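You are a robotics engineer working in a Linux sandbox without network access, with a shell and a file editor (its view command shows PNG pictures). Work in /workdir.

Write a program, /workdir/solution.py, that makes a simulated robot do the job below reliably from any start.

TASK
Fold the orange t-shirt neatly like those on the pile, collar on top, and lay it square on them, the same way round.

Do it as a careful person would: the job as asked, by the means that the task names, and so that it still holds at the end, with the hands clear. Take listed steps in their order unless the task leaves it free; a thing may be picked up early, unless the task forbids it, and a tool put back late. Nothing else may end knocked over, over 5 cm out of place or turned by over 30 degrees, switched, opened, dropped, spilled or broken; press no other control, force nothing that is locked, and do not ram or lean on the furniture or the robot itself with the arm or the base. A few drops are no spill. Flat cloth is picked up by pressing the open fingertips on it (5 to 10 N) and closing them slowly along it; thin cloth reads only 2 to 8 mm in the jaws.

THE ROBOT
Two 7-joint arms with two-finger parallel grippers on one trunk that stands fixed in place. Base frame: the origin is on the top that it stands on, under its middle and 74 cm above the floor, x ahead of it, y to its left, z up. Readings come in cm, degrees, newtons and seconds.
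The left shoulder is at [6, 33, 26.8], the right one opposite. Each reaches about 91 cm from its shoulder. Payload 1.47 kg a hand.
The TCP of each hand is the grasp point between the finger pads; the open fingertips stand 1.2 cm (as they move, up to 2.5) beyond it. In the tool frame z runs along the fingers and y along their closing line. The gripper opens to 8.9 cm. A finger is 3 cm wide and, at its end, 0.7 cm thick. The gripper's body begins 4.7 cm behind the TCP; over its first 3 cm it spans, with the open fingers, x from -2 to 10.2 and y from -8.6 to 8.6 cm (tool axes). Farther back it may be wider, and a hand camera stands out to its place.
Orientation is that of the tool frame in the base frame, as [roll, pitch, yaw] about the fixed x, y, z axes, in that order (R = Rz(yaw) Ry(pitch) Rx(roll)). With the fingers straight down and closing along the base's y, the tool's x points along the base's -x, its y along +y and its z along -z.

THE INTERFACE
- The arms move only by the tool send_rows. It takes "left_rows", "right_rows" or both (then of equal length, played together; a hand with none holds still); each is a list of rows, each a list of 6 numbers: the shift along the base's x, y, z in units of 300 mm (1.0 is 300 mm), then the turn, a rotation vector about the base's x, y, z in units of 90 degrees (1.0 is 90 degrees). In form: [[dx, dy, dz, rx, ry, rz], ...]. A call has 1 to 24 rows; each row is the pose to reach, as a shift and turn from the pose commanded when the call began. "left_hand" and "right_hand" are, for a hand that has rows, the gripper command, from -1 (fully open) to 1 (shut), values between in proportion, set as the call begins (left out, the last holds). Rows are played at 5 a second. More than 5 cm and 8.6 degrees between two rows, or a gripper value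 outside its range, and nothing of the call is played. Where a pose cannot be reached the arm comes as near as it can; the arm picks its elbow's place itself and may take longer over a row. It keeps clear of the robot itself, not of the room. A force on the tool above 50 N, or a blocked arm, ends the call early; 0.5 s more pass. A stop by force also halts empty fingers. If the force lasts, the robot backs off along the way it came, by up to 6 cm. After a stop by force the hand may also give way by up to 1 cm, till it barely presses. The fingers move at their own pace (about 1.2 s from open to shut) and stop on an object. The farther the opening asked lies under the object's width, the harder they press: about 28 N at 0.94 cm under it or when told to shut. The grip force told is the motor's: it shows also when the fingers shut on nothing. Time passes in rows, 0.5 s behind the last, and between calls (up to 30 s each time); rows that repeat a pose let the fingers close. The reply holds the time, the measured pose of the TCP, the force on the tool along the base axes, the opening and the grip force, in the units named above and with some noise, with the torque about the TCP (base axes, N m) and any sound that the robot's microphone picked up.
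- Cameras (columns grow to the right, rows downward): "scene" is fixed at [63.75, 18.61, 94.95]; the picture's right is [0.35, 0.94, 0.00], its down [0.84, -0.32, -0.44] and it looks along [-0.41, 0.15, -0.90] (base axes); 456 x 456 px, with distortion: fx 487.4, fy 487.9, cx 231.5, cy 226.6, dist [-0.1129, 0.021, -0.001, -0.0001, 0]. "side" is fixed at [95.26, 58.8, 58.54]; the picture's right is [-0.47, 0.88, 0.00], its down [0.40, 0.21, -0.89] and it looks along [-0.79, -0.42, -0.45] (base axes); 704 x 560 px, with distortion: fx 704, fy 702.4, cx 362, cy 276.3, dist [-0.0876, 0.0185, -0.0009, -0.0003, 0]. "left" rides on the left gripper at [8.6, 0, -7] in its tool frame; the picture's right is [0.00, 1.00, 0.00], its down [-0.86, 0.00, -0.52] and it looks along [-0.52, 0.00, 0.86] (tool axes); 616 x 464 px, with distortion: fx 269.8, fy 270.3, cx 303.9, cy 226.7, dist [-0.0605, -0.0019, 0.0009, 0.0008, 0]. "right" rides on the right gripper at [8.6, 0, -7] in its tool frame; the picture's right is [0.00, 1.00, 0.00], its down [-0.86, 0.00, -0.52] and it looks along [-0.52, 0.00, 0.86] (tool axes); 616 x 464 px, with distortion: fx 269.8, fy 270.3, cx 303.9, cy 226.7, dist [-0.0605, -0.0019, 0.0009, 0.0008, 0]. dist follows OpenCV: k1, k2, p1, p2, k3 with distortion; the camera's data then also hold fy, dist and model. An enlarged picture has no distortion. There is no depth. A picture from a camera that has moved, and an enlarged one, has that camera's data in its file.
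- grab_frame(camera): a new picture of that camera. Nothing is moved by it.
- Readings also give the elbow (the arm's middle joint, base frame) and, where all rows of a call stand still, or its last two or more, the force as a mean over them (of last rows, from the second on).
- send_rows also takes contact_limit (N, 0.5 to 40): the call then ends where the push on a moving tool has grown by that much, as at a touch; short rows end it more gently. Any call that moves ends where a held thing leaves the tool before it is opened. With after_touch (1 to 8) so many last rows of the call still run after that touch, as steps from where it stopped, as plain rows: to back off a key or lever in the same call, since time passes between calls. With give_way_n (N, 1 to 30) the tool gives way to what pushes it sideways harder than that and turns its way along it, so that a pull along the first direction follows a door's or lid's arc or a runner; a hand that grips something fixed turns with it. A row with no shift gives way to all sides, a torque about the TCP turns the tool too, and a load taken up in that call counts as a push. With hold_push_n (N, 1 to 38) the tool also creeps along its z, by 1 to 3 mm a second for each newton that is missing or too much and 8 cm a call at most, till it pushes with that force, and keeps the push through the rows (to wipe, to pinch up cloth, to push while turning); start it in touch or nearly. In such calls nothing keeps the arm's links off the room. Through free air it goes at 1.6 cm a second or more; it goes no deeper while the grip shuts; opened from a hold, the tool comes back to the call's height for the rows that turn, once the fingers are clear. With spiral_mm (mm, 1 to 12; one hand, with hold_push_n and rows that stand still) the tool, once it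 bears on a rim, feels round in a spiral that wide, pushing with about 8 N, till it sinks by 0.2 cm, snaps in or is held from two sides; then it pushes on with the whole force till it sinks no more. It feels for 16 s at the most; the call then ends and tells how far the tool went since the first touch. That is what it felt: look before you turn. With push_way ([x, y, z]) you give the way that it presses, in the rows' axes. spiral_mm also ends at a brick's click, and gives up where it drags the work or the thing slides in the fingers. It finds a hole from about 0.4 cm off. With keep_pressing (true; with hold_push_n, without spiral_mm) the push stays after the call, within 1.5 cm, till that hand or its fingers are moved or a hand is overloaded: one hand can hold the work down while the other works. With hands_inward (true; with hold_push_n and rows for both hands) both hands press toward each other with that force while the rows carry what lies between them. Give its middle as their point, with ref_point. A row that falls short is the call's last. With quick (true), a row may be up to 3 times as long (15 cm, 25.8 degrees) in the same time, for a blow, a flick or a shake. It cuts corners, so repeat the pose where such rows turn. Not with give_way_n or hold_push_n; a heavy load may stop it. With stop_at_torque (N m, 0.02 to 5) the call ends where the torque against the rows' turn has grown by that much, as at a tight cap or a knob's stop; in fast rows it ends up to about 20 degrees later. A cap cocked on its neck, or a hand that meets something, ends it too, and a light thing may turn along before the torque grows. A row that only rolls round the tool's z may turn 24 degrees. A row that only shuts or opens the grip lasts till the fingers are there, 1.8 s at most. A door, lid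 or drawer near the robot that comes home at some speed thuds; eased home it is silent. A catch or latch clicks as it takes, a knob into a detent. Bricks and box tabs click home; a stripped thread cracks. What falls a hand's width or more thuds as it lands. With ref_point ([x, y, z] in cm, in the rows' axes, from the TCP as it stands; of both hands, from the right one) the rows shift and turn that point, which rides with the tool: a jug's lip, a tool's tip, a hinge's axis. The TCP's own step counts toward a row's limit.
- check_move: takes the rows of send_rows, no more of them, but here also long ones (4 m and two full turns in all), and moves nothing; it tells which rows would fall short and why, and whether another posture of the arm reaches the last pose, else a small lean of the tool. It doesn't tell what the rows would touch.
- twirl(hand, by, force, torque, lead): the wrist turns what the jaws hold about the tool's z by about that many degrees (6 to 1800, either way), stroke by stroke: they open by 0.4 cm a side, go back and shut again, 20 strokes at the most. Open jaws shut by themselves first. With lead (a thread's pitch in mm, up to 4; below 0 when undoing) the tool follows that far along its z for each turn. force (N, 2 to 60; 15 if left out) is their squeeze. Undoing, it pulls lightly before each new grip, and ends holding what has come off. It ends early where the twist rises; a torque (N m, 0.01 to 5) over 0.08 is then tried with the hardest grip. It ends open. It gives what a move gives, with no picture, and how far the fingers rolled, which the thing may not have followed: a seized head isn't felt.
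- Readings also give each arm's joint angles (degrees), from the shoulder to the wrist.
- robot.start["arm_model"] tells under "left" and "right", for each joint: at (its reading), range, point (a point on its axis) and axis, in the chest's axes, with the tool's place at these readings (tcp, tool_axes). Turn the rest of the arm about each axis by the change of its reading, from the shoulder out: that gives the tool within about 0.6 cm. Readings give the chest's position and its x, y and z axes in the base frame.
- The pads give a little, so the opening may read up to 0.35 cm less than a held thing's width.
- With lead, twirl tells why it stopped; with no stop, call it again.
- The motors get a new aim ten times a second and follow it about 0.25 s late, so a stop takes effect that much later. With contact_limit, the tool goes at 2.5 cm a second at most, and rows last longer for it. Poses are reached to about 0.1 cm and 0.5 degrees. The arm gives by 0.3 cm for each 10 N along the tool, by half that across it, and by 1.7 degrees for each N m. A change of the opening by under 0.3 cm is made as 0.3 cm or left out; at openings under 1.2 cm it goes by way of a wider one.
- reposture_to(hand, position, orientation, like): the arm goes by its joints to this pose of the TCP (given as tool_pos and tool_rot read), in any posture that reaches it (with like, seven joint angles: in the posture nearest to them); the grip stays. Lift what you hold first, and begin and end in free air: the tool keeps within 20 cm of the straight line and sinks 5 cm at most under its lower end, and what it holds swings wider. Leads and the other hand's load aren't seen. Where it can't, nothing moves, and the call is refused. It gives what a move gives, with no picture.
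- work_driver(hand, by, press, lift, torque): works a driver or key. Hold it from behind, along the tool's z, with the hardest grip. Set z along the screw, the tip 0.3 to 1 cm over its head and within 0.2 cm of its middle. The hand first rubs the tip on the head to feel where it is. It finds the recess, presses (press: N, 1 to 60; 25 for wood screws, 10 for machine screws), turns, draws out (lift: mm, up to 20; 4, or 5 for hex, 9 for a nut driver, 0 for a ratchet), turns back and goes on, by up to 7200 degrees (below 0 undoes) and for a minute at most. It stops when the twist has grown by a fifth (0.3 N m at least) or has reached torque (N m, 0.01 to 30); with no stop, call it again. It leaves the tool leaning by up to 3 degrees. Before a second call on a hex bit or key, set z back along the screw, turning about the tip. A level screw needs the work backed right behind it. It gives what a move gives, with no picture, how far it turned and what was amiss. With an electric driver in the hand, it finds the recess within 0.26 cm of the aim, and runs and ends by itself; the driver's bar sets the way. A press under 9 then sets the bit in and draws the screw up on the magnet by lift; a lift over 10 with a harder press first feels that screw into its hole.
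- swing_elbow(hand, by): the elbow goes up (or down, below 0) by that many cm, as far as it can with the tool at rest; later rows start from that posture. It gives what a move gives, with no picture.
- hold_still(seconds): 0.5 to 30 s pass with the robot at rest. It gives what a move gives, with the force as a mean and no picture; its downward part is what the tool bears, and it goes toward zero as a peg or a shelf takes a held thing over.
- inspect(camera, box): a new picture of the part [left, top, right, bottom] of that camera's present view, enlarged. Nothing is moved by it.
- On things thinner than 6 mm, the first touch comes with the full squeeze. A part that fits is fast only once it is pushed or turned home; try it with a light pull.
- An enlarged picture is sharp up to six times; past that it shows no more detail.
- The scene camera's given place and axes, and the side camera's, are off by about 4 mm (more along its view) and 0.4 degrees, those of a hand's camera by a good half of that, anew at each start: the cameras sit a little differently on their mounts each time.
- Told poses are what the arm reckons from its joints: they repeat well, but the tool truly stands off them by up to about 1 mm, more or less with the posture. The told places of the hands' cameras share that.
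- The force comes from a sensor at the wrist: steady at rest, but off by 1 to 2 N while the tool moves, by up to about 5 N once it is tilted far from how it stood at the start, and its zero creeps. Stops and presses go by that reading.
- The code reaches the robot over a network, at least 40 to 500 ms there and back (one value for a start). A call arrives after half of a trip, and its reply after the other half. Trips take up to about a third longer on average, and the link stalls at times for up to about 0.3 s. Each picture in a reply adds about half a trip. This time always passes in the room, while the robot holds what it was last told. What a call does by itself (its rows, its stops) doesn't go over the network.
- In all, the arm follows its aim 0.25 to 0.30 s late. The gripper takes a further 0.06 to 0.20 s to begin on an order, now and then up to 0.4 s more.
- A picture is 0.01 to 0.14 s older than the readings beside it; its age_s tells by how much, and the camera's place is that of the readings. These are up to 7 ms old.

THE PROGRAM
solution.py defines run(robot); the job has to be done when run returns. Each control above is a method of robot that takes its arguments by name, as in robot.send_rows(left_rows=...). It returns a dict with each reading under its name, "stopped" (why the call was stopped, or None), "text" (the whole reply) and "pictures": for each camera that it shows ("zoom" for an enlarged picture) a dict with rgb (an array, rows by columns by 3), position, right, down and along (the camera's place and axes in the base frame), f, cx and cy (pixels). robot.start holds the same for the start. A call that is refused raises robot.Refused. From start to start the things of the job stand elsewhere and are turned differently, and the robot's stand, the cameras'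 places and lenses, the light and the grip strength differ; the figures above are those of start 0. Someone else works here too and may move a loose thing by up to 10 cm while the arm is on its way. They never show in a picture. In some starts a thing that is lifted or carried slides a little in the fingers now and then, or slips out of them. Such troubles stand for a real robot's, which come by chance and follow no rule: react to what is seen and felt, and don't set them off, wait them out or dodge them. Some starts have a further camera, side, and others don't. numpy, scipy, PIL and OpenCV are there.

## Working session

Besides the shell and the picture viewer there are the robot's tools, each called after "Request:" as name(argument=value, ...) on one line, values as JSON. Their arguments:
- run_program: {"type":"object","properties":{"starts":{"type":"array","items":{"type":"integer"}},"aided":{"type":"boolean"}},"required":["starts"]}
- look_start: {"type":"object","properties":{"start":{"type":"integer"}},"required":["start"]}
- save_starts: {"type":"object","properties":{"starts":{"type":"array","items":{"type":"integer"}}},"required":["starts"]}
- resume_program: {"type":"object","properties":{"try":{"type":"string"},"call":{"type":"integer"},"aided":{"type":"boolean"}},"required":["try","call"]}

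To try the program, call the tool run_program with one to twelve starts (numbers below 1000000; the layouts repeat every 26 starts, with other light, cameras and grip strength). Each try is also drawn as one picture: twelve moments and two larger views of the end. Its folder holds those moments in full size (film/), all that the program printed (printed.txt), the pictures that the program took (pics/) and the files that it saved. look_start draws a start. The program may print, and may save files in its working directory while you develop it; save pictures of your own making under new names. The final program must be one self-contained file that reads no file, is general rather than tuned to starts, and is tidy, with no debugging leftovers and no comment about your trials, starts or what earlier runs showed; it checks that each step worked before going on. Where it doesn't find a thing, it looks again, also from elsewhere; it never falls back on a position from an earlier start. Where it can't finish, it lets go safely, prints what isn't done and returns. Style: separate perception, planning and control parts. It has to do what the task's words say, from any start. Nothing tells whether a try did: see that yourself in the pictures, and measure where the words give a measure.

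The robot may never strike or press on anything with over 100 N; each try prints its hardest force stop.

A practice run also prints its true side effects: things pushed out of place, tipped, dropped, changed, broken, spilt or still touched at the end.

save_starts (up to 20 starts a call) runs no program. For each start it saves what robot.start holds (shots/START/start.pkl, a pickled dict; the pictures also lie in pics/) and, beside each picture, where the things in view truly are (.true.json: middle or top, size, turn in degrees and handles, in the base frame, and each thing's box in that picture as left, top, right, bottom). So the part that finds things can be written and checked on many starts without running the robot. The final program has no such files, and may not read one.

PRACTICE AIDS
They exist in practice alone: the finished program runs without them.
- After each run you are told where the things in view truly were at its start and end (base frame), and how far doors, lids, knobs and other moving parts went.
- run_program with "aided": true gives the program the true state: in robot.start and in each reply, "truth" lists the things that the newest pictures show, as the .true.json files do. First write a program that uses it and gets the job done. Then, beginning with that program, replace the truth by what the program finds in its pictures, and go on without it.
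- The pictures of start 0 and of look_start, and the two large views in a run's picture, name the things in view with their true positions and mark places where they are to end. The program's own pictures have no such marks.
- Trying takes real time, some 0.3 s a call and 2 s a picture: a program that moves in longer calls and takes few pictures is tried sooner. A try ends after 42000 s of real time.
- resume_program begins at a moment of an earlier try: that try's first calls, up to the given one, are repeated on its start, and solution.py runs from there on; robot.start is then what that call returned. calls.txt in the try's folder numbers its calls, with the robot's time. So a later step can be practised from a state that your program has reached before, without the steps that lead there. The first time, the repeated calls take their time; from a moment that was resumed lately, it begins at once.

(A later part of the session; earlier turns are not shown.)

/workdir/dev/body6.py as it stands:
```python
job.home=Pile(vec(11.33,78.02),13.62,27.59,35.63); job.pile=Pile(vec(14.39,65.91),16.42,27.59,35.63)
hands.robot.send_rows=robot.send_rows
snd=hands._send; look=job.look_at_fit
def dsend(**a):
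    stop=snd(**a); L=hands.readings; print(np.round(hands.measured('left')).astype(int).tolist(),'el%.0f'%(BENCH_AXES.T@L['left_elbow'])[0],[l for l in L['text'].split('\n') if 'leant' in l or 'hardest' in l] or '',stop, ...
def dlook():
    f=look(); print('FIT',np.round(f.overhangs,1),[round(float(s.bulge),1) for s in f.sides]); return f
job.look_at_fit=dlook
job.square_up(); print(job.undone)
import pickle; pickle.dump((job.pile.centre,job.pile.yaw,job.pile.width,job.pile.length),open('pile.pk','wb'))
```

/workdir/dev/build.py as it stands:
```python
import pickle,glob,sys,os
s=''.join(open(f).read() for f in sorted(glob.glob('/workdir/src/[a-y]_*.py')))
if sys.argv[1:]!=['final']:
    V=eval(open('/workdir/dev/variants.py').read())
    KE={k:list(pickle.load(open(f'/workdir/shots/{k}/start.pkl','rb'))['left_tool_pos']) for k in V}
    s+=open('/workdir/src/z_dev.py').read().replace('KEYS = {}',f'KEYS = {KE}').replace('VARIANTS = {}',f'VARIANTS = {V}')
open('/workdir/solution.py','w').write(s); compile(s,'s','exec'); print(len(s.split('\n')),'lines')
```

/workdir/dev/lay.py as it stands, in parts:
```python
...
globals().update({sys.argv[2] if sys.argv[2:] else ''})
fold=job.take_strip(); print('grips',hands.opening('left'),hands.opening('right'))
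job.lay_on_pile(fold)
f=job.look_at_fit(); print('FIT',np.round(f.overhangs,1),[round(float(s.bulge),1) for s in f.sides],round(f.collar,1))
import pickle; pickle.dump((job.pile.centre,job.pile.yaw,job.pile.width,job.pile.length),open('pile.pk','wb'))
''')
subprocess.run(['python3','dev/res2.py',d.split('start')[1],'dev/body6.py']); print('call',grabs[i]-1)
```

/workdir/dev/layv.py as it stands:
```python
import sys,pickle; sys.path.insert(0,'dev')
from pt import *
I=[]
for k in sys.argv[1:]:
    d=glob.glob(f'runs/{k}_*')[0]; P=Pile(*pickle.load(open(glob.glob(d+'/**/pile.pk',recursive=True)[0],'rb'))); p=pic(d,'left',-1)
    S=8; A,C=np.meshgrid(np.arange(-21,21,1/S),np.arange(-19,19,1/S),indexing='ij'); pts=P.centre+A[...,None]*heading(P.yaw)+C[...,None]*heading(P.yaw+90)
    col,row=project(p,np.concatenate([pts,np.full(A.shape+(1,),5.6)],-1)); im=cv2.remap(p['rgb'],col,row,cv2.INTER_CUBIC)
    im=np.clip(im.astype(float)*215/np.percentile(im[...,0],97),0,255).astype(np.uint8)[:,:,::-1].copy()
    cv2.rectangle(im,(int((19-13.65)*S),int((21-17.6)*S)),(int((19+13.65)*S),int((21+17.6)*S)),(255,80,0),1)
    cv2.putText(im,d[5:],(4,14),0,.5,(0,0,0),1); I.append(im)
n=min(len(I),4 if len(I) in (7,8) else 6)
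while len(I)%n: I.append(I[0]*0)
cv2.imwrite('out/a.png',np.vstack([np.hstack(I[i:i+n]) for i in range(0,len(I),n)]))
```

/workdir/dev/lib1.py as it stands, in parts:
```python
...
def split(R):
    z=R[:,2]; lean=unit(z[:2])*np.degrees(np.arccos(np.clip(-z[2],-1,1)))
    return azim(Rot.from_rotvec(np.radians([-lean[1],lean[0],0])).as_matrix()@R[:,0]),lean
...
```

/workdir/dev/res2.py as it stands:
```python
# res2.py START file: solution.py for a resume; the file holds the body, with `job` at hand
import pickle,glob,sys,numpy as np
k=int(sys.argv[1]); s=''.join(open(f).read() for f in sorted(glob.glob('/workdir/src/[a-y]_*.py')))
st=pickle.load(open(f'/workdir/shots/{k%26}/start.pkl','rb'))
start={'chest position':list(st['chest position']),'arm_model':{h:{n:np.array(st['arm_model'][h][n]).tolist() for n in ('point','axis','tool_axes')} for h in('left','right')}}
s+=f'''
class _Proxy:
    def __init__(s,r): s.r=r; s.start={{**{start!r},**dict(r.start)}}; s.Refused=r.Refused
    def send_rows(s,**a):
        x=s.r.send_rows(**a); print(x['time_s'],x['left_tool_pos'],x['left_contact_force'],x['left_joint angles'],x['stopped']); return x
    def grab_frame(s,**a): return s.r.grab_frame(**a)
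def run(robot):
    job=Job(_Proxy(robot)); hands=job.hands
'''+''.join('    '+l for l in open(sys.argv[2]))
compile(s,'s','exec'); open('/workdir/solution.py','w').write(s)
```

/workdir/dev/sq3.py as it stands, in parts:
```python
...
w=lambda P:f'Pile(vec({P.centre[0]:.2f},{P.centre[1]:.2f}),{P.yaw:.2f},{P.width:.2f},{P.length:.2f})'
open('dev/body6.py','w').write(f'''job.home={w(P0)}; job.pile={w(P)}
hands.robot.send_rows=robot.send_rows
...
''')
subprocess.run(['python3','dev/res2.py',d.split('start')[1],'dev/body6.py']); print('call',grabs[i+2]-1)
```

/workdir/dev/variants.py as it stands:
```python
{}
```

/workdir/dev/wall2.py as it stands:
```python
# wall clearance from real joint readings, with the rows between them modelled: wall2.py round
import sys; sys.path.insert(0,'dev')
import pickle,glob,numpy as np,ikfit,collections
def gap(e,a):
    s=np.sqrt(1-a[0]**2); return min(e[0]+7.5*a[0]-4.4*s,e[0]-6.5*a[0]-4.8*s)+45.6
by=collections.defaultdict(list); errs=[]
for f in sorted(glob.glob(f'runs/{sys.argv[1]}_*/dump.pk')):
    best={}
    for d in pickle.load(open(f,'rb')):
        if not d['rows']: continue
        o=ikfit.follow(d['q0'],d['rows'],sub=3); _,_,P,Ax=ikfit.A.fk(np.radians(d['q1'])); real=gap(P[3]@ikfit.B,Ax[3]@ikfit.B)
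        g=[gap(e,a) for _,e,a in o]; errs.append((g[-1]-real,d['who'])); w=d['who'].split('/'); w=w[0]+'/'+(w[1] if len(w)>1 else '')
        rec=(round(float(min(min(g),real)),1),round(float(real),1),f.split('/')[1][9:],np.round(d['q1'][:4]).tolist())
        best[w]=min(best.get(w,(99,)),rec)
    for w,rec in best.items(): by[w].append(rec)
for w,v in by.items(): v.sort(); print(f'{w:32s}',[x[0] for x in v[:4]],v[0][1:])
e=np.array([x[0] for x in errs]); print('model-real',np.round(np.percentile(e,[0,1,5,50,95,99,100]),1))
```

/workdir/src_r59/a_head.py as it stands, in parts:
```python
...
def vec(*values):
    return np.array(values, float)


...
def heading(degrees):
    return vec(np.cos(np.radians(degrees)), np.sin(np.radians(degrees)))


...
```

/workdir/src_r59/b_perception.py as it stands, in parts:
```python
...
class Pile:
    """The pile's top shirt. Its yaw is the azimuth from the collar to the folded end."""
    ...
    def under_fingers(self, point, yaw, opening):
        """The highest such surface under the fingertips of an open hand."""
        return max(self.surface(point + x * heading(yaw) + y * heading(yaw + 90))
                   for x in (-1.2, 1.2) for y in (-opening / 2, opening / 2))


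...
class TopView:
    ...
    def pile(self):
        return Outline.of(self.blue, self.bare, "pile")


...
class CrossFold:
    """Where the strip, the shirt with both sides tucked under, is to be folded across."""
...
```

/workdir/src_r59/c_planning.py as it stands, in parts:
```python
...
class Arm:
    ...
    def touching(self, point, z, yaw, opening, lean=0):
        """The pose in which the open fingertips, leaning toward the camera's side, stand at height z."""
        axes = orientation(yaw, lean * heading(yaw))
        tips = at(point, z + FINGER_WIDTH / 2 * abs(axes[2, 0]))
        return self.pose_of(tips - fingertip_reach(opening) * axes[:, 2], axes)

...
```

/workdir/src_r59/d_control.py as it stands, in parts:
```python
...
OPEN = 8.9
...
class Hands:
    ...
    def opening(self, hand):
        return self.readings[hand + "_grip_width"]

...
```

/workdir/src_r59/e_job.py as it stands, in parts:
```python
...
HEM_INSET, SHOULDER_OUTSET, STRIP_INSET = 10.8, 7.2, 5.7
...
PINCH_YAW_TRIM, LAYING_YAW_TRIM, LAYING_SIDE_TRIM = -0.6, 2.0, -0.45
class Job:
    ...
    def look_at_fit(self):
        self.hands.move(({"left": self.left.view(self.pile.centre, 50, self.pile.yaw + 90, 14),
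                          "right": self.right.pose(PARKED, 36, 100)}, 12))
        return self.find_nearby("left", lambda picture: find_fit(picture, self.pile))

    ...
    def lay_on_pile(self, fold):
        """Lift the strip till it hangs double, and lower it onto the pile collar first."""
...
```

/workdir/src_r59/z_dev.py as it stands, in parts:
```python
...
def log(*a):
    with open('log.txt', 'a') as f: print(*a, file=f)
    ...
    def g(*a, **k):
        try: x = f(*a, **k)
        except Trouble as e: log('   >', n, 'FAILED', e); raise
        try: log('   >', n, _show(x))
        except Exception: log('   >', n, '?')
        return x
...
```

Request:
run_program(starts=[140400,141704,143006,144307,145609,146910,148214,149515,150816,152118,153425,154702])

```text
start 140400: the program ran to its end; ended at 149 s after 60 calls; force stops 0; side effects: none; picture: runs/059_start140400/film.png
truly, at the start (base frame, cm): orange t-shirt middle [34.5, 21.6, 2.8], its own corners (two of the hem, then the upper outer ends) [[44.0, 19.1, 0.1], [38.3, 29.2, 1.8], [48.1, 15.4, 0.1], [20.0, 16.0, 0.1]], the middle of its top edge [33.9, 37.6, 1.3], 18% lying open; folded t-shirt middle [63.3, 52.5, 2.9], turned 47.0 degrees; folded t-shirt middle [62.5, 54.2, 0.9], turned 44.0 degrees
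truly, at the end (base frame, cm): orange t-shirt middle [64.2, 51.6, 5.5], its own corners (two of the hem, then the upper outer ends) [[48.6, 55.8, 5.0], [58.0, 65.7, 5.2], [58.9, 53.7, 4.4], [58.1, 59.8, 6.1]], the middle of its top edge [49.8, 61.7, 4.1], 26% lying open; folded t-shirt middle [63.0, 52.4, 2.9], turned 50.0 degrees
The shirt lies folded on the pile.

start 141704: the program ran to its end; ended at 162 s after 61 calls; force stops 0; side effects: none; picture: runs/059_start141704/film.png
truly, at the start (base frame, cm): orange t-shirt middle [39.0, 18.2, 2.8], its own corners (two of the hem, then the upper outer ends) [[48.6, 16.3, 0.1], [42.3, 26.0, 1.8], [53.0, 12.8, 0.1], [24.9, 11.6, 0.1]], the middle of its top edge [37.4, 34.1, 1.3], 18% lying open; folded t-shirt middle [59.1, 55.6, 2.9], turned 67.0 degrees; folded t-shirt middle [58.5, 57.1, 0.9], turned 64.0 degrees
truly, at the end (base frame, cm): orange t-shirt middle [60.6, 53.8, 5.4], its own corners (two of the hem, then the upper outer ends) [[46.2, 54.8, 4.7], [51.6, 67.2, 4.8], [55.2, 62.2, 4.6], [50.8, 56.4, 4.8]], the middle of its top edge [43.6, 60.4, 4.1], 28% lying open; folded t-shirt middle [59.5, 54.8, 2.9], turned 64.0 degrees; folded t-shirt middle [58.2, 55.4, 0.9], turned 63.0 degrees
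The shirt lies folded on the pile.

start 143006: the program ran to its end; ended at 127 s after 60 calls; force stops 0; side effects: none; picture: runs/059_start143006/film.png
truly, at the start (base frame, cm): orange t-shirt middle [37.6, 19.8, 2.8], its own corners (two of the hem, then the upper outer ends) [[47.4, 19.4, 0.1], [39.6, 28.1, 1.8], [52.2, 16.7, 0.1], [24.7, 11.1, 0.1]], the middle of its top edge [33.5, 35.3, 1.3], 18% lying open; folded t-shirt middle [60.8, 46.3, 2.9], turned 40.0 degrees; folded t-shirt middle [60.7, 48.5, 0.9], turned 38.0 degrees
truly, at the end (base frame, cm): orange t-shirt middle [60.8, 45.2, 5.6], its own corners (two of the hem, then the upper outer ends) [[48.9, 51.4, 4.4], [55.7, 58.5, 5.2], [56.5, 51.3, 5.2], [55.6, 55.0, 6.8]], the middle of its top edge [49.2, 57.9, 4.1], 26% lying open; folded t-shirt middle [60.7, 45.4, 2.9], turned 43.0 degrees; folded t-shirt middle [60.1, 47.2, 0.9], turned 41.0 degrees
The shirt lies folded on the pile.

start 144307: the program ran to its end; ended at 119 s after 57 calls; force stops 0; side effects: none; picture: runs/059_start144307/film.png
truly, at the start (base frame, cm): orange t-shirt middle [30.6, 19.4, 2.8], its own corners (two of the hem, then the upper outer ends) [[40.2, 21.4, 0.1], [30.5, 27.9, 1.8], [45.5, 19.9, 0.1], [20.2, 7.8, 0.1]], the middle of its top edge [22.8, 33.4, 1.3], 18% lying open; folded t-shirt middle [55.2, 46.0, 2.9], turned 38.0 degrees; folded t-shirt middle [55.1, 48.0, 0.9], turned 35.0 degrees
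truly, at the end (base frame, cm): orange t-shirt middle [55.9, 42.7, 5.3], its own corners (two of the hem, then the upper outer ends) [[44.4, 49.5, 5.9], [50.8, 57.5, 4.4], [49.8, 50.4, 4.4], [51.7, 51.7, 6.5]], the middle of its top edge [44.0, 55.7, 4.1], 27% lying open; folded t-shirt middle [55.6, 44.7, 2.9], turned 41.0 degrees; folded t-shirt middle [54.9, 46.6, 0.9], turned 39.0 degrees
The shirt lies folded on the pile.

start 145609: the program ran to its end; ended at 126 s after 58 calls; force stops 0; side effects: none; picture: runs/059_start145609/film.png
truly, at the start (base frame, cm): orange t-shirt middle [33.9, 18.4, 2.8], its own corners (two of the hem, then the upper outer ends) [[43.8, 18.8, 0.1], [35.3, 26.8, 1.8], [48.7, 16.4, 0.1], [21.7, 8.8, 0.1]], the middle of its top edge [28.7, 33.6, 1.3], 18% lying open; folded t-shirt middle [64.9, 49.1, 2.9], turned 62.0 degrees; folded t-shirt middle [64.0, 50.4, 0.9], turned 59.0 degrees
truly, at the end (base frame, cm): orange t-shirt middle [67.2, 47.8, 5.3], its own corners (two of the hem, then the upper outer ends) [[51.0, 49.6, 4.7], [56.8, 58.9, 4.5], [61.7, 55.1, 5.3], [63.5, 57.6, 6.4]], the middle of its top edge [50.8, 56.4, 4.1], 26% lying open; folded t-shirt middle [65.1, 48.0, 2.9], turned 61.0 degrees; folded t-shirt middle [63.8, 48.6, 0.9], turned 59.0 degrees
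The shirt lies folded on the pile.

start 146910: the program ran to its end; ended at 118 s after 57 calls; force stops 0; side effects: none; picture: runs/059_start146910/film.png
truly, at the start (base frame, cm): orange t-shirt middle [40.8, 18.2, 2.8], its own corners (two of the hem, then the upper outer ends) [[50.2, 15.6, 0.1], [44.6, 25.8, 1.8], [54.2, 11.8, 0.1], [26.2, 12.8, 0.1]], the middle of its top edge [40.3, 34.2, 1.3], 18% lying open; folded t-shirt middle [58.6, 56.9, 2.9], turned 66.0 degrees; folded t-shirt middle [58.0, 58.3, 0.9], turned 63.0 degrees
truly, at the end (base frame, cm): orange t-shirt middle [60.2, 56.6, 5.3], its own corners (two of the hem, then the upper outer ends) [[45.6, 57.5, 4.7], [50.7, 65.2, 5.4], [55.1, 60.0, 4.8], [52.4, 62.0, 6.6]], the middle of its top edge [44.0, 64.5, 4.1], 28% lying open; folded t-shirt middle [58.4, 57.1, 2.9], turned 66.0 degrees; folded t-shirt middle [57.7, 58.3, 0.9], turned 64.0 degrees
The shirt lies folded on the pile.

start 148214: the program ran to its end; ended at 134 s after 62 calls; force stops 0; side effects: none; picture: runs/059_start148214/film.png
truly, at the start (base frame, cm): orange t-shirt middle [30.1, 23.5, 2.8], its own corners (two of the hem, then the upper outer ends) [[39.5, 20.8, 0.1], [34.0, 31.1, 1.8], [43.5, 17.0, 0.1], [15.5, 18.1, 0.1]], the middle of its top edge [29.7, 39.5, 1.3], 18% lying open; folded t-shirt middle [60.2, 54.7, 2.9], turned 46.0 degrees; folded t-shirt middle [59.5, 56.4, 0.9], turned 43.0 degrees
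truly, at the end (base frame, cm): orange t-shirt middle [60.8, 53.4, 5.4], its own corners (two of the hem, then the upper outer ends) [[47.8, 56.6, 4.8], [53.6, 65.1, 4.5], [55.6, 59.4, 5.2], [55.2, 63.2, 6.3]], the middle of its top edge [47.1, 65.3, 4.1], 26% lying open; folded t-shirt middle [59.6, 54.4, 2.9], turned 50.0 degrees; folded t-shirt middle [58.1, 55.2, 0.9], turned 49.0 degrees
The shirt lies folded on the pile.

start 149515: the program ran to its end; ended at 140 s after 57 calls; force stops 0; side effects: none; picture: runs/059_start149515/film.png
truly, at the start (base frame, cm): orange t-shirt middle [38.2, 16.3, 2.8], its own corners (two of the hem, then the upper outer ends) [[47.2, 12.5, 0.1], [43.1, 23.3, 1.8], [50.7, 8.2, 0.1], [23.0, 12.9, 0.1]], the middle of its top edge [39.9, 32.2, 1.3], 18% lying open; folded t-shirt middle [56.7, 47.7, 2.9], turned 43.0 degrees; folded t-shirt middle [56.3, 49.7, 0.9], turned 40.0 degrees
truly, at the end (base frame, cm): orange t-shirt middle [58.0, 45.4, 5.6], its own corners (two of the hem, then the upper outer ends) [[45.9, 51.3, 6.1], [48.6, 54.2, 5.4], [54.2, 52.3, 5.0], [56.8, 56.0, 7.7]], the middle of its top edge [47.6, 58.5, 4.1], 25% lying open; folded t-shirt middle [57.1, 46.6, 2.9], turned 45.0 degrees; folded t-shirt middle [56.1, 48.2, 0.9], turned 43.0 degrees
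The shirt lies folded on the pile.

start 150816: the program ran to its end; ended at 128 s after 61 calls; force stops 0; side effects: none; picture: runs/059_start150816/film.png
truly, at the start (base frame, cm): orange t-shirt middle [35.5, 18.3, 2.8], its own corners (two of the hem, then the upper outer ends) [[44.7, 15.0, 0.1], [39.9, 25.6, 1.8], [48.4, 11.0, 0.1], [20.5, 13.9, 0.1]], the middle of its top edge [36.1, 34.3, 1.3], 18% lying open; folded t-shirt middle [62.7, 48.5, 2.9], turned 35.0 degrees; folded t-shirt middle [62.4, 50.2, 0.9], turned 32.0 degrees
truly, at the end (base frame, cm): orange t-shirt middle [62.8, 46.8, 5.5], its own corners (two of the hem, then the upper outer ends) [[50.4, 54.8, 4.3], [57.8, 61.8, 4.4], [57.4, 52.9, 4.4], [61.5, 56.8, 6.4]], the middle of its top edge [51.8, 60.2, 4.1], 25% lying open; folded t-shirt middle [62.5, 47.4, 2.9], turned 38.0 degrees; folded t-shirt middle [62.1, 49.4, 0.9], turned 37.0 degrees
The shirt lies folded on the pile.

start 152118: the program ran to its end; ended at 131 s after 60 calls; force stops 0; side effects: none; picture: runs/059_start152118/film.png
truly, at the start (base frame, cm): orange t-shirt middle [30.1, 26.3, 2.8], its own corners (two of the hem, then the upper outer ends) [[39.8, 25.0, 0.1], [32.9, 34.3, 1.8], [44.3, 21.8, 0.1], [16.4, 19.0, 0.1]], the middle of its top edge [27.5, 42.1, 1.3], 18% lying open; folded t-shirt middle [60.7, 44.4, 2.9], turned 36.0 degrees; folded t-shirt middle [60.4, 46.2, 0.9], turned 34.0 degrees
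truly, at the end (base frame, cm): orange t-shirt middle [62.0, 41.2, 5.5], its own corners (two of the hem, then the upper outer ends) [[50.2, 47.8, 4.1], [58.2, 56.1, 4.9], [60.4, 48.6, 4.7], [56.1, 48.8, 5.0]], the middle of its top edge [51.9, 56.8, 4.1], 28% lying open; folded t-shirt middle [61.2, 43.3, 2.9], turned 38.0 degrees; folded t-shirt middle [60.8, 45.3, 0.9], turned 37.0 degrees
The shirt lies folded on the pile.

start 153425: the program ran to its end; ended at 143 s after 66 calls; force stops 0; side effects: none; picture: runs/059_start153425/film.png
truly, at the start (base frame, cm): orange t-shirt middle [33.7, 24.7, 2.8], its own corners (two of the hem, then the upper outer ends) [[42.8, 28.4, 0.1], [32.1, 33.0, 1.8], [48.3, 27.9, 0.1], [25.6, 11.4, 0.1]], the middle of its top edge [23.5, 37.0, 1.3], 18% lying open; folded t-shirt middle [64.0, 44.6, 2.9], turned 47.0 degrees; folded t-shirt middle [63.1, 46.2, 0.9], turned 45.0 degrees
truly, at the end (base frame, cm): orange t-shirt middle [65.8, 43.9, 5.3], its own corners (two of the hem, then the upper outer ends) [[53.6, 48.1, 5.3], [57.5, 55.2, 4.5], [60.8, 52.0, 4.8], [62.1, 54.7, 6.5]], the middle of its top edge [52.0, 56.0, 4.1], 28% lying open; folded t-shirt middle [64.4, 44.7, 2.9], turned 50.0 degrees; folded t-shirt middle [63.1, 45.7, 0.9], turned 48.0 degrees
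The shirt lies folded on the pile.

start 154702: the program ran to its end; ended at 167 s after 75 calls; force stops 0; side effects: none; picture: runs/059_start154702/film.png
truly, at the start (base frame, cm): orange t-shirt middle [18.7, 0.2, 2.8], its own corners (two of the hem, then the upper outer ends) [[28.4, 1.4, 0.1], [19.4, 8.7, 1.8], [33.6, -0.5, 0.1], [7.4, -10.4, 0.1]], the middle of its top edge [12.1, 14.8, 1.3], 18% lying open; folded t-shirt middle [40.6, 32.0, 2.9], turned 42.0 degrees; folded t-shirt middle [40.3, 34.0, 0.9], turned 40.0 degrees
truly, at the end (base frame, cm): orange t-shirt middle [43.6, 31.2, 5.5], its own corners (two of the hem, then the upper outer ends) [[33.1, 41.7, 5.0], [35.8, 41.6, 5.9], [39.3, 37.5, 7.1], [33.7, 36.8, 5.6]], the middle of its top edge [31.7, 43.8, 5.4], 28% lying open; folded t-shirt middle [40.3, 31.5, 2.9], turned 49.0 degrees; folded t-shirt middle [39.3, 32.9, 0.9], turned 46.0 degrees
Not done: the shirt is 2.7 cm off an edge of the pile; the shirt is 2.6 cm off the size of the others
```

```bash
cd /workdir && python3 dev/build.py final && python3 dev/wall2.py 059 | cut -c1-110; for d in runs/059_*; do echo $d $(grep -o "Fold.*width [0-9.]*" $d/log.txt | grep -o "width.*") $(grep -o "Fit .*" $d/log.txt | sed 's/Fit //; s/bulges/b/; s/collar/c/; s/, /,/g' | tr '\n' ';') $(grep -c FAILED $d/log.txt); done
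```

```text
1049 lines
fetch_pile/survey                [8.6, 10.7, 12.5, 13.0] (12.3, '154702', [11.0, -20.0, -20.0, 97.0])
fetch_pile/push_pile             [10.0, 16.3, 17.4, 17.6] (23.9, '154702', [-10.0, -10.0, 52.0, 157.0])
take_sleeves/take_loose_sleeve   [10.7, 11.3, 11.8, 12.5] (10.7, '146910', [24.0, -22.0, -28.0, 97.0])
take_sleeves/lift_sleeve         [16.7, 18.3, 18.7, 20.9] (25.5, '148214', [-4.0, 10.0, 9.0, 58.0])
spread_hem/                      [17.7, 18.3, 18.4, 18.5] (17.7, '146910', [-6.0, -5.0, -26.0, 115.0])
spread_hem/release               [7.4, 9.3, 9.3, 9.5] (9.3, '146910', [34.0, -32.0, -6.0, 138.0])
spread_hem/take                  [18.7, 19.1, 19.3, 19.4] (34.1, '146910', [29.0, 20.0, -5.0, 129.0])
spread_shoulder/                 [18.7, 21.2, 21.3, 21.3] (19.3, '152118', [-60.0, 19.0, 59.0, 95.0])
tuck_sides/                      [18.9, 20.7, 20.7, 20.7] (31.3, '152118', [-23.0, 53.0, 40.0, 75.0])
tuck_sides/release               [19.1, 19.2, 19.3, 19.4] (19.2, '146910', [41.0, -12.0, -13.0, 102.0])
take_strip/pinch_layers          [14.5, 15.3, 15.8, 16.4] (26.2, '146910', [28.0, 4.0, -7.0, 155.0])
lay_on_pile/                     [7.6, 10.0, 10.5, 10.9] (41.1, '146910', [17.0, 60.0, -39.0, 59.0])
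lay_on_pile/release              [34.8, 35.3, 35.9, 36.1] (36.0, '154702', [1.0, 47.0, -0.0, 59.0])
square_up/look_at_fit            [12.4, 12.8, 13.6, 13.6] (12.4, '154702', [3.0, -26.0, 2.0, 114.0])
square_up/pat_side               [13.4, 14.0, 14.4, 15.6] (16.5, '148214', [21.0, -12.0, -19.0, 159.0])
return_pile/push_pile            [11.4, 14.0, 14.0, 14.7] (24.2, '146910', [58.0, 1.0, -41.0, 148.0])
return_pile/look_at_fit          [9.6, 13.2, 14.5, 15.0] (9.7, '154702', [-4.0, -40.0, 14.0, 123.0])
fetch_pile/lay_sleeve_aside      [16.9] (16.9, '153425', [-25.0, -19.0, 6.0, 96.0])
take_strip/                      [22.3] (22.3, '154702', [-23.0, -11.0, 46.0, 158.0])
model-real [-0.7 -0.5 -0.3 -0.   0.3  1.1  9.2]
runs/059_start140400 width 25.5 [-0.1,0.5,1.5,-0.0] b [2.0,0.4] c 1.0;[-0.1,0.5,0.0,0.0] b [0.7,0.5] c 1.9;[0.1,0.4,0.5,-0.2] b [1.0,0.5] c 1.8; 0
runs/059_start141704 width 26.0 [0.3,0.6,2.0,-0.1] b [1.6,0.6] c 1.1;[0.2,0.6,0.6,-0.1] b [0.5,0.6] c 1.7;[-0.1,1.0,1.3,-0.5] b [0.5,0.8] c 1.5; 0
runs/059_start143006 width 24.6 [0.4,-0.2,1.8,-0.5] b [2.4,0.6] c 0.4;[0.3,-0.1,0.4,-0.5] b [1.2,0.6] c 0.1;[0.1,0.3,0.3,-0.6] b [0.8,1.0] c 0.5; 0
runs/059_start144307 width 25.0 [-0.2,0.9,1.7,-0.7] b [1.3,0.9] c 0.7;[-0.5,1.4,1.7,-0.9] b [0.6,1.3] c 0.1; 0
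runs/059_start145609 width 24.5 [-0.3,1.3,-0.6,-0.2] b [0.9,0.7] c 0.5;[-0.5,1.7,-0.3,-0.4] b [0.8,0.9] c 0.4; 0
runs/059_start146910 width 25.5 [0.9,0.4,-0.0,0.2] b [0.5,0.4] c 0.3;[1.2,-0.0,0.7,-0.4] b [0.9,0.2] c 0.4; 0
runs/059_start148214 width 25.0 [0.9,0.2,1.6,-0.6] b [2.0,0.4] c 0.6;[0.7,0.4,-0.7,-0.5] b [0.1,0.5] c 0.6;[0.7,0.4,-0.4,-0.4] b [0.4,0.5] c 0.4; 0
runs/059_start149515 width 23.8 [-0.1,0.3,0.2,-1.0] b [0.8,0.7] c 1.8;[-0.9,1.1,0.7,-1.0] b [0.7,1.5] c 2.4; 0
runs/059_start150816 width 24.3 [-0.1,0.1,0.5,-0.4] b [1.3,1.4] c 0.6;[-0.2,0.1,0.5,-0.9] b [1.3,1.0] c 0.2;[-0.5,1.0,0.6,-1.1] b [0.6,1.4] c 0.7; 0
runs/059_start152118 width 26.0 [-0.2,0.8,2.6,-0.2] b [1.5,0.4] c 2.1;[-0.2,0.7,1.2,-0.2] b [0.4,0.4] c 1.3;[-0.8,2.1,2.3,-0.3] b [1.1,1.1] c 1.1; 0
runs/059_start153425 width 25.0 [0.4,0.6,0.4,-0.0] b [0.8,0.4] c 0.7;[0.4,0.4,0.4,-0.0] b [0.8,0.4] c 0.3; 0
runs/059_start154702 width 26.3 [-0.3,2.6,-0.1,2.2] b [1.1,1.6] c 1.6;[-0.0,2.6,-0.1,2.0] b [1.1,1.3] c 1.4;[0.2,2.4,0.0,2.1] b [1.0,1.6] c 1.5;[-0.0,2.6,-0.1,2.3] b [1.1,1.6] c 1.6;[-0.1,2.7,-0.2,2.4] b [1.1,1.4] c 1.4;[-0.5,2.6,-0.3,1.4] b [0.5,1.1] c 1.9; 0
```

```bash
cd /workdir && python3 dev/fin2.py 059 140400:63.0,52.4,50 141704:59.5,54.8,64 143006:60.7,45.4,43 144307:55.6,44.7,41 145609:65.1,48.0,61 146910:58.4,57.1,66 148214:59.6,54.4,50 149515:57.1,46.6,45 150816:62.5,47.4,38 152118:61.2,43.3,38 153425:64.4,44.7,50 154702:40.3,31.5,49 && python3 -c "
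import cv2; a=cv2.imread('out/a.png'); cv2.imwrite('out/a.png',cv2.resize(a,None,fx=.8,fy=.8,interpolation=cv2.INTER_AREA))"
```

```text
runs/059_start140400 overhangs collar,fold,near,far [-0.0, 0.5, 0.2, 0.4]
runs/059_start141704 overhangs collar,fold,near,far [0.4, 0.7, 0.7, 0.2]
runs/059_start143006 overhangs collar,fold,near,far [0.8, -0.9, 0.1, -0.4]
runs/059_start144307 overhangs collar,fold,near,far [-0.7, 1.7, 1.4, -0.5]
runs/059_start145609 overhangs collar,fold,near,far [-0.1, 1.5, -1.1, 0.6]
runs/059_start146910 overhangs collar,fold,near,far [1.0, 0.9, 0.0, 1.0]
runs/059_start148214 overhangs collar,fold,near,far [0.0, 0.9, -0.6, -0.0]
runs/059_start149515 overhangs collar,fold,near,far [-0.2, -0.0, -0.1, -1.0]
runs/059_start150816 overhangs collar,fold,near,far [0.4, -0.2, 0.3, -0.5]
runs/059_start152118 overhangs collar,fold,near,far [-0.4, 1.0, 1.3, -0.1]
runs/059_start153425 overhangs collar,fold,near,far [0.4, 0.9, 0.1, 0.5]
runs/059_start154702 overhangs collar,fold,near,far [0.3, 2.3, -0.5, 2.8]
```

View /workdir/out/a.png

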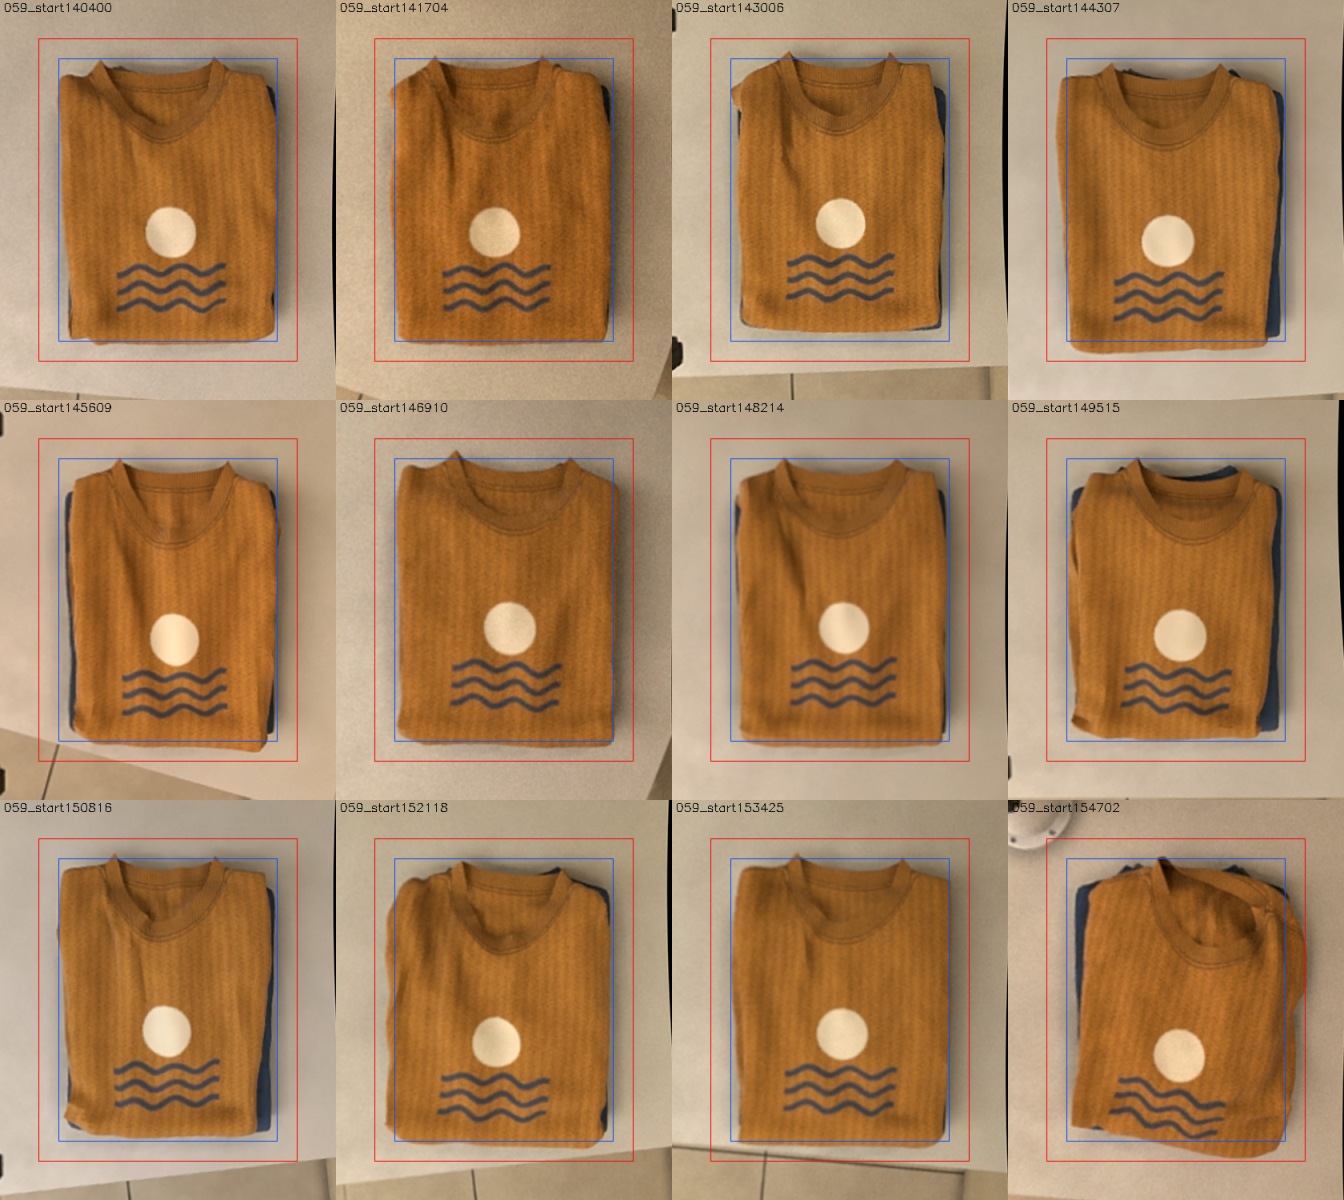

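```bash
cd /workdir && d=runs/059_start154702; grep -n "find_cross\|take_strip\|lay_on\|track_pile\|PILE" $d/log.txt | cut -c1-210; ls $d/pics | grep png | tr '\n' ' '; python3 - <<'E'
import glob,cv2,numpy as np
fs=[f for f in sorted(glob.glob('/workdir/runs/059_start154702/pics/*.png')) if '/000_' not in f]; i=max(n for n,f in enumerate(fs) if 'right' in f)
I=[cv2.resize(cv2.imread(f),(560,420)) for f in fs[i:i+3]]
F=sorted(glob.glob('/workdir/runs/059_start154702/film/*')); print([f.split('/')[-1] for f in F])
cv2.imwrite('/workdir/out/a.png',np.hstack(I))
E
```

```text
14:   > track_pile Pile [5.4, 60.8] 14.6 27.3x35.1
49:   > find_cross_fold Fold [17.6, 41.0] yaw 91.1 width 26.3
50:t=85.2 take_strip/pinch_layers/press | l [10.2,41.0,1.6] L0 F[-1.8,-3.4,11.4] w9.09 el-14 j7 160 | r [23.5,41.2,2.5] L42 F[-2.5,1.1,5.5] w8.93 el36 j7 -122 
51:t=89.2 take_strip/pinch_layers | l [10.2,41.2,3.0] L0 F[0.6,1.6,6.5] w0.48 el-15 j7 153 | r [23.5,41.3,3.4] L42 F[-2.5,1.3,8.2] w0.64 el37 j7 -122 
52:t=90.9 take_strip/pinch_layers | l [10.2,40.9,5.8] L0 F[0.0,-0.1,-0.1] w0.48 el-16 j7 144 | r [23.5,41.1,6.0] L42 F[-2.8,1.6,-2.1] w0.64 el36 j7 -120 
53:t=93.4 take_strip | l [10.2,40.9,5.8] L0 F[0.0,0.0,0.0] w8.88 el-16 j7 144 
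54:t=94.7 take_strip/pinch_layers/press | l [10.3,40.7,1.8] L1 F[-2.9,-1.6,10.5] w8.96 el-14 j7 157 
55:t=98.7 take_strip/pinch_layers | l [10.4,40.7,3.0] L0 F[1.0,-0.8,6.1] w0.77 el-15 j7 151 
56:t=99.6 take_strip/pinch_layers | l [10.0,40.7,5.8] L0 F[0.6,-0.3,-0.8] w0.72 el-16 j7 143 
57:t=102.8 lay_on_pile | l [9.4,35.8,39.7] L1 F[2.3,-0.2,-1.5] w0.72 el-24 j7 145 | r [24.4,35.9,39.4] L42 F[-4.9,1.6,-1.9] w0.64 el34 j7 -99 
58:t=106.8 lay_on_pile | l [-14.6,63.4,39.7] L1 F[0.4,-1.2,-0.9] w0.72 el-23 j7 30 | r [-10.2,49.1,39.4] L42 F[-1.8,0.6,-1.1] w0.61 el17 j7 21 
60:   > track_pile Pile [4.3, 60.9] 13.7 27.3x35.1
61:t=112.3 lay_on_pile | l [16.6,71.8,8.5] L22 F[0.3,-2.0,-0.2] w0.72 el-2 j7 64 | r [20.8,57.3,8.2] L47 F[-3.4,1.0,-0.5] w0.61 el38 j7 -27 
62:t=115.3 lay_on_pile/release | l [19.6,72.4,15.9] L22 F[0.3,-0.6,-0.3] w4.0 el-1 j7 63 | r [20.9,32.3,30.1] L47 F[-2.6,0.5,-1.3] w4.0 el41 j7 -10 
63:PILE [4.3, 60.9] 13.7
69:PILE [4.3, 60.9] 13.7
75:PILE [4.3, 60.9] 13.7
81:PILE [4.3, 60.9] 13.7
87:PILE [4.3, 60.9] 13.7
96:PILE [5.4, 51.8] 1.0
000_left.png 000_right.png 000_scene.png 000_side.png 002_left.png 004_left.png 012_left.png 014_left.png 017_left.png 024_right.png 032_left.png 041_right.png 051_right.png 064_left.png 069_left.png 074_left.png 079_left.png 084_left.png 089_left.png 096_left.png ['00_0s.png', '01_12s.png', '02_26s.png', '03_41s.png', '04_57s.png', '05_68s.png', '06_82s.png', '07_95s.png', '08_112s.png', '09_133s.png', '10_152s.png', '11_167s.png']
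```

View /workdir/out/a.png

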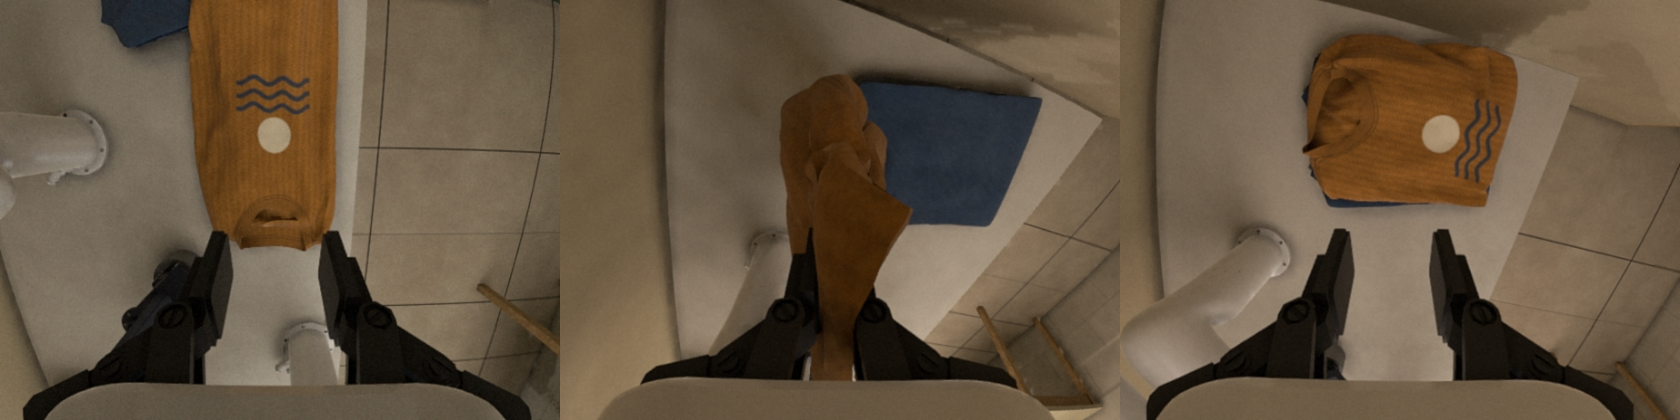

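```bash
cd /workdir && sed -n 50,64p runs/059_start154702/calls.txt | cut -c1-150; python3 - <<'E'
import glob,re,collections,numpy as np
W=[]
for d in sorted(glob.glob('runs/0[2-5]*')):
    try: L=open(d+'/log.txt').read()
    except: continue
    x=[l for l in L.split('\n') if 'take_strip/pinch_layers |' in l]
    if len(x)>=2:
        w=[list(map(float,re.findall(r' w([0-9.]+) ',l))) for l in x[1::2]]; W.append(w[0])
        if len(w)>1: print(d,w)
W=np.array([w for w in W if len(w)==2]); print(len(W),np.sort(W[:,0])[:12],np.sort(W[:,1])[:12],np.median(W,0))
for d in sorted(glob.glob('runs/03[0-7]*')+glob.glob('runs/054*')):
    c=open(d+'/calls.txt').read().split('\n'); g=[i for i,l in enumerate(c) if 'grab_frame' in l and 'right' in l]
    if not g: continue
    n=[i for i,l in enumerate(c) if 'grab_frame' in l and i>g[-1]]
    if n and n[0]-g[-1]>8: print(d,n[0]-g[-1],end='; ')
E
```

```text
50 112.3 s send_rows
51 115.3 s send_rows
52 117.7 s send_rows
53 117.9 s grab_frame
54 124.4 s send_rows
55 126.2 s send_rows
56 127.5 s send_rows
57 127.8 s grab_frame
58 133.4 s send_rows
59 135.2 s send_rows
60 136.6 s send_rows
61 136.8 s grab_frame
62 142.5 s send_rows
63 144.3 s send_rows
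64 145.8 s send_rows
runs/059_start154702 [[0.48, 0.64], [0.72]]
32 [0.48 0.64 0.66 0.66 0.67 0.68 0.68 0.69 0.69 0.7  0.7  0.71] [0.62 0.63 0.64 0.65 0.65 0.65 0.66 0.67 0.67 0.68 0.68 0.68] [0.72  0.705]
```

```bash
cd /workdir && grep -n " 8[0-9]\.\| 9[0-9]\." runs/059_start154702/calls.txt | cut -d: -f2 | tr '\n' ';'; grep "Pile" runs/059_start154702/log.txt | head -3; cat > dev/rp.py <<'E'
# resume after the thin pinch of 154702: rp.py "body lines"
import sys,subprocess
open('dev/body6.py','w').write('''job.pile=Pile(vec(5.4,60.8),14.6,27.3,35.1); hands.robot.send_rows=robot.send_rows
fold=CrossFold(vec(17.6,41.0),91.1,26.3); yaw=fold.yaw+90+PINCH_YAW_TRIM; reach=fold.width/2-STRIP_INSET
point=fold.middle+reach*heading(yaw); poses={'left':job.left.touching(point,job.pile.under_fingers(point,yaw,OPEN)+0.45,yaw,OPEN,0)}
print(hands.opening('left'),hands.opening('right'))
'''+sys.argv[1].replace(';;','\n')+'''
print('grips',hands.opening('left'),hands.opening('right'))
job.lay_on_pile(fold)
f=job.look_at_fit(); print('FIT',np.round(f.overhangs,1),[round(float(s.bulge),1) for s in f.sides],round(f.collar,1))
import pickle; pickle.dump((job.pile.centre,job.pile.yaw,job.pile.width,job.pile.length),open('pile.pk','wb'))
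''')
subprocess.run(['python3','dev/res2.py','154702','dev/body6.py'])
E
python3 dev/rp.py "pass"
```

```text
38 82.3 s send_rows;39 82.5 s grab_frame;40 85.2 s send_rows;41 89.2 s send_rows;42 90.9 s send_rows;43 93.4 s send_rows;44 94.7 s send_rows;45 98.7 s send_rows;46 99.6 s send_rows;   > find_pile Pile [6.6, 51.9] -3.3 27.3x35.1
   > track_pile Pile [5.4, 60.8] 14.6 27.3x35.1
   > track_pile Pile [4.3, 60.9] 13.7 27.3x35.1
```

Request:
resume_program(try="059_start154702", call=42)

```text
start 154702: the program ran to its end; ended at 108 s after 7 calls; force stops 0; side effects: ts pile was pushed out of place; picture: runs/060_start154702/film.png
truly, at the start (base frame, cm): orange t-shirt middle [18.7, 0.2, 2.8], its own corners (two of the hem, then the upper outer ends) [[28.4, 1.4, 0.1], [19.4, 8.7, 1.8], [33.6, -0.5, 0.1], [7.4, -10.4, 0.1]], the middle of its top edge [12.1, 14.8, 1.3], 18% lying open; folded t-shirt middle [40.6, 32.0, 2.9], turned 42.0 degrees; folded t-shirt middle [40.3, 34.0, 0.9], turned 40.0 degrees
truly, at the end (base frame, cm): orange t-shirt middle [47.4, 39.9, 5.6], its own corners (two of the hem, then the upper outer ends) [[34.0, 44.5, 4.6], [38.0, 50.6, 4.9], [45.6, 52.8, 5.0], [41.0, 45.3, 6.4]], the middle of its top edge [28.3, 47.5, 5.6], 29% lying open; folded t-shirt middle [46.0, 39.2, 2.9], turned 60.0 degrees; folded t-shirt middle [44.9, 40.3, 0.9], turned 57.0 degrees
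0.48 0.64
grips 0.48 0.64
FIT [2.2 0.3 1.2 1.8] [1.0, 1.9] 0.0
```

```bash
cd /workdir && python3 dev/rp.py "hands.move((hands.raised(['left'],-2.9),3));;print(hands.force('left'),hands.measured('left')[2]);;hands.move(8,openings={'left':OPEN},hold_push_n=8.0,push_way=DOWN.tolist());;print(hands.force('left'),hands.measured('left')[2]);;hands.aim['left']=hands.measured('left');;hands.pinch_layers(poses)"
```

```text
(no output)
```

Request:
resume_program(try="059_start154702", call=42)

```text
start 154702: the program ran to its end; ended at 120 s after 12 calls; force stops 0; side effects: ts pile was pushed out of place; picture: runs/061_start154702/film.png
truly, at the start (base frame, cm): orange t-shirt middle [18.7, 0.2, 2.8], its own corners (two of the hem, then the upper outer ends) [[28.4, 1.4, 0.1], [19.4, 8.7, 1.8], [33.6, -0.5, 0.1], [7.4, -10.4, 0.1]], the middle of its top edge [12.1, 14.8, 1.3], 18% lying open; folded t-shirt middle [40.6, 32.0, 2.9], turned 42.0 degrees; folded t-shirt middle [40.3, 34.0, 0.9], turned 40.0 degrees
truly, at the end (base frame, cm): orange t-shirt middle [47.9, 39.7, 5.6], its own corners (two of the hem, then the upper outer ends) [[36.2, 47.0, 4.8], [37.9, 49.3, 5.6], [45.6, 52.1, 5.1], [40.3, 44.9, 6.7]], the middle of its top edge [29.6, 48.1, 6.3], 29% lying open; folded t-shirt middle [46.1, 39.4, 2.9], turned 59.0 degrees; folded t-shirt middle [44.9, 40.3, 0.9], turned 57.0 degrees
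0.48 0.64
[-1.20208153  0.49497475  4.6       ] 3.020003046171105
[ 0.84852814 -1.55563492  5.3       ] 1.810007615419643
grips 0.61 0.64
FIT [1.3 0.9 0.6 1.1] [0.6, 0.9] 1.9
```

```bash
cd /workdir && python3 dev/build.py final && python3 dev/layv.py 060 061
```

```text
1049 lines
```

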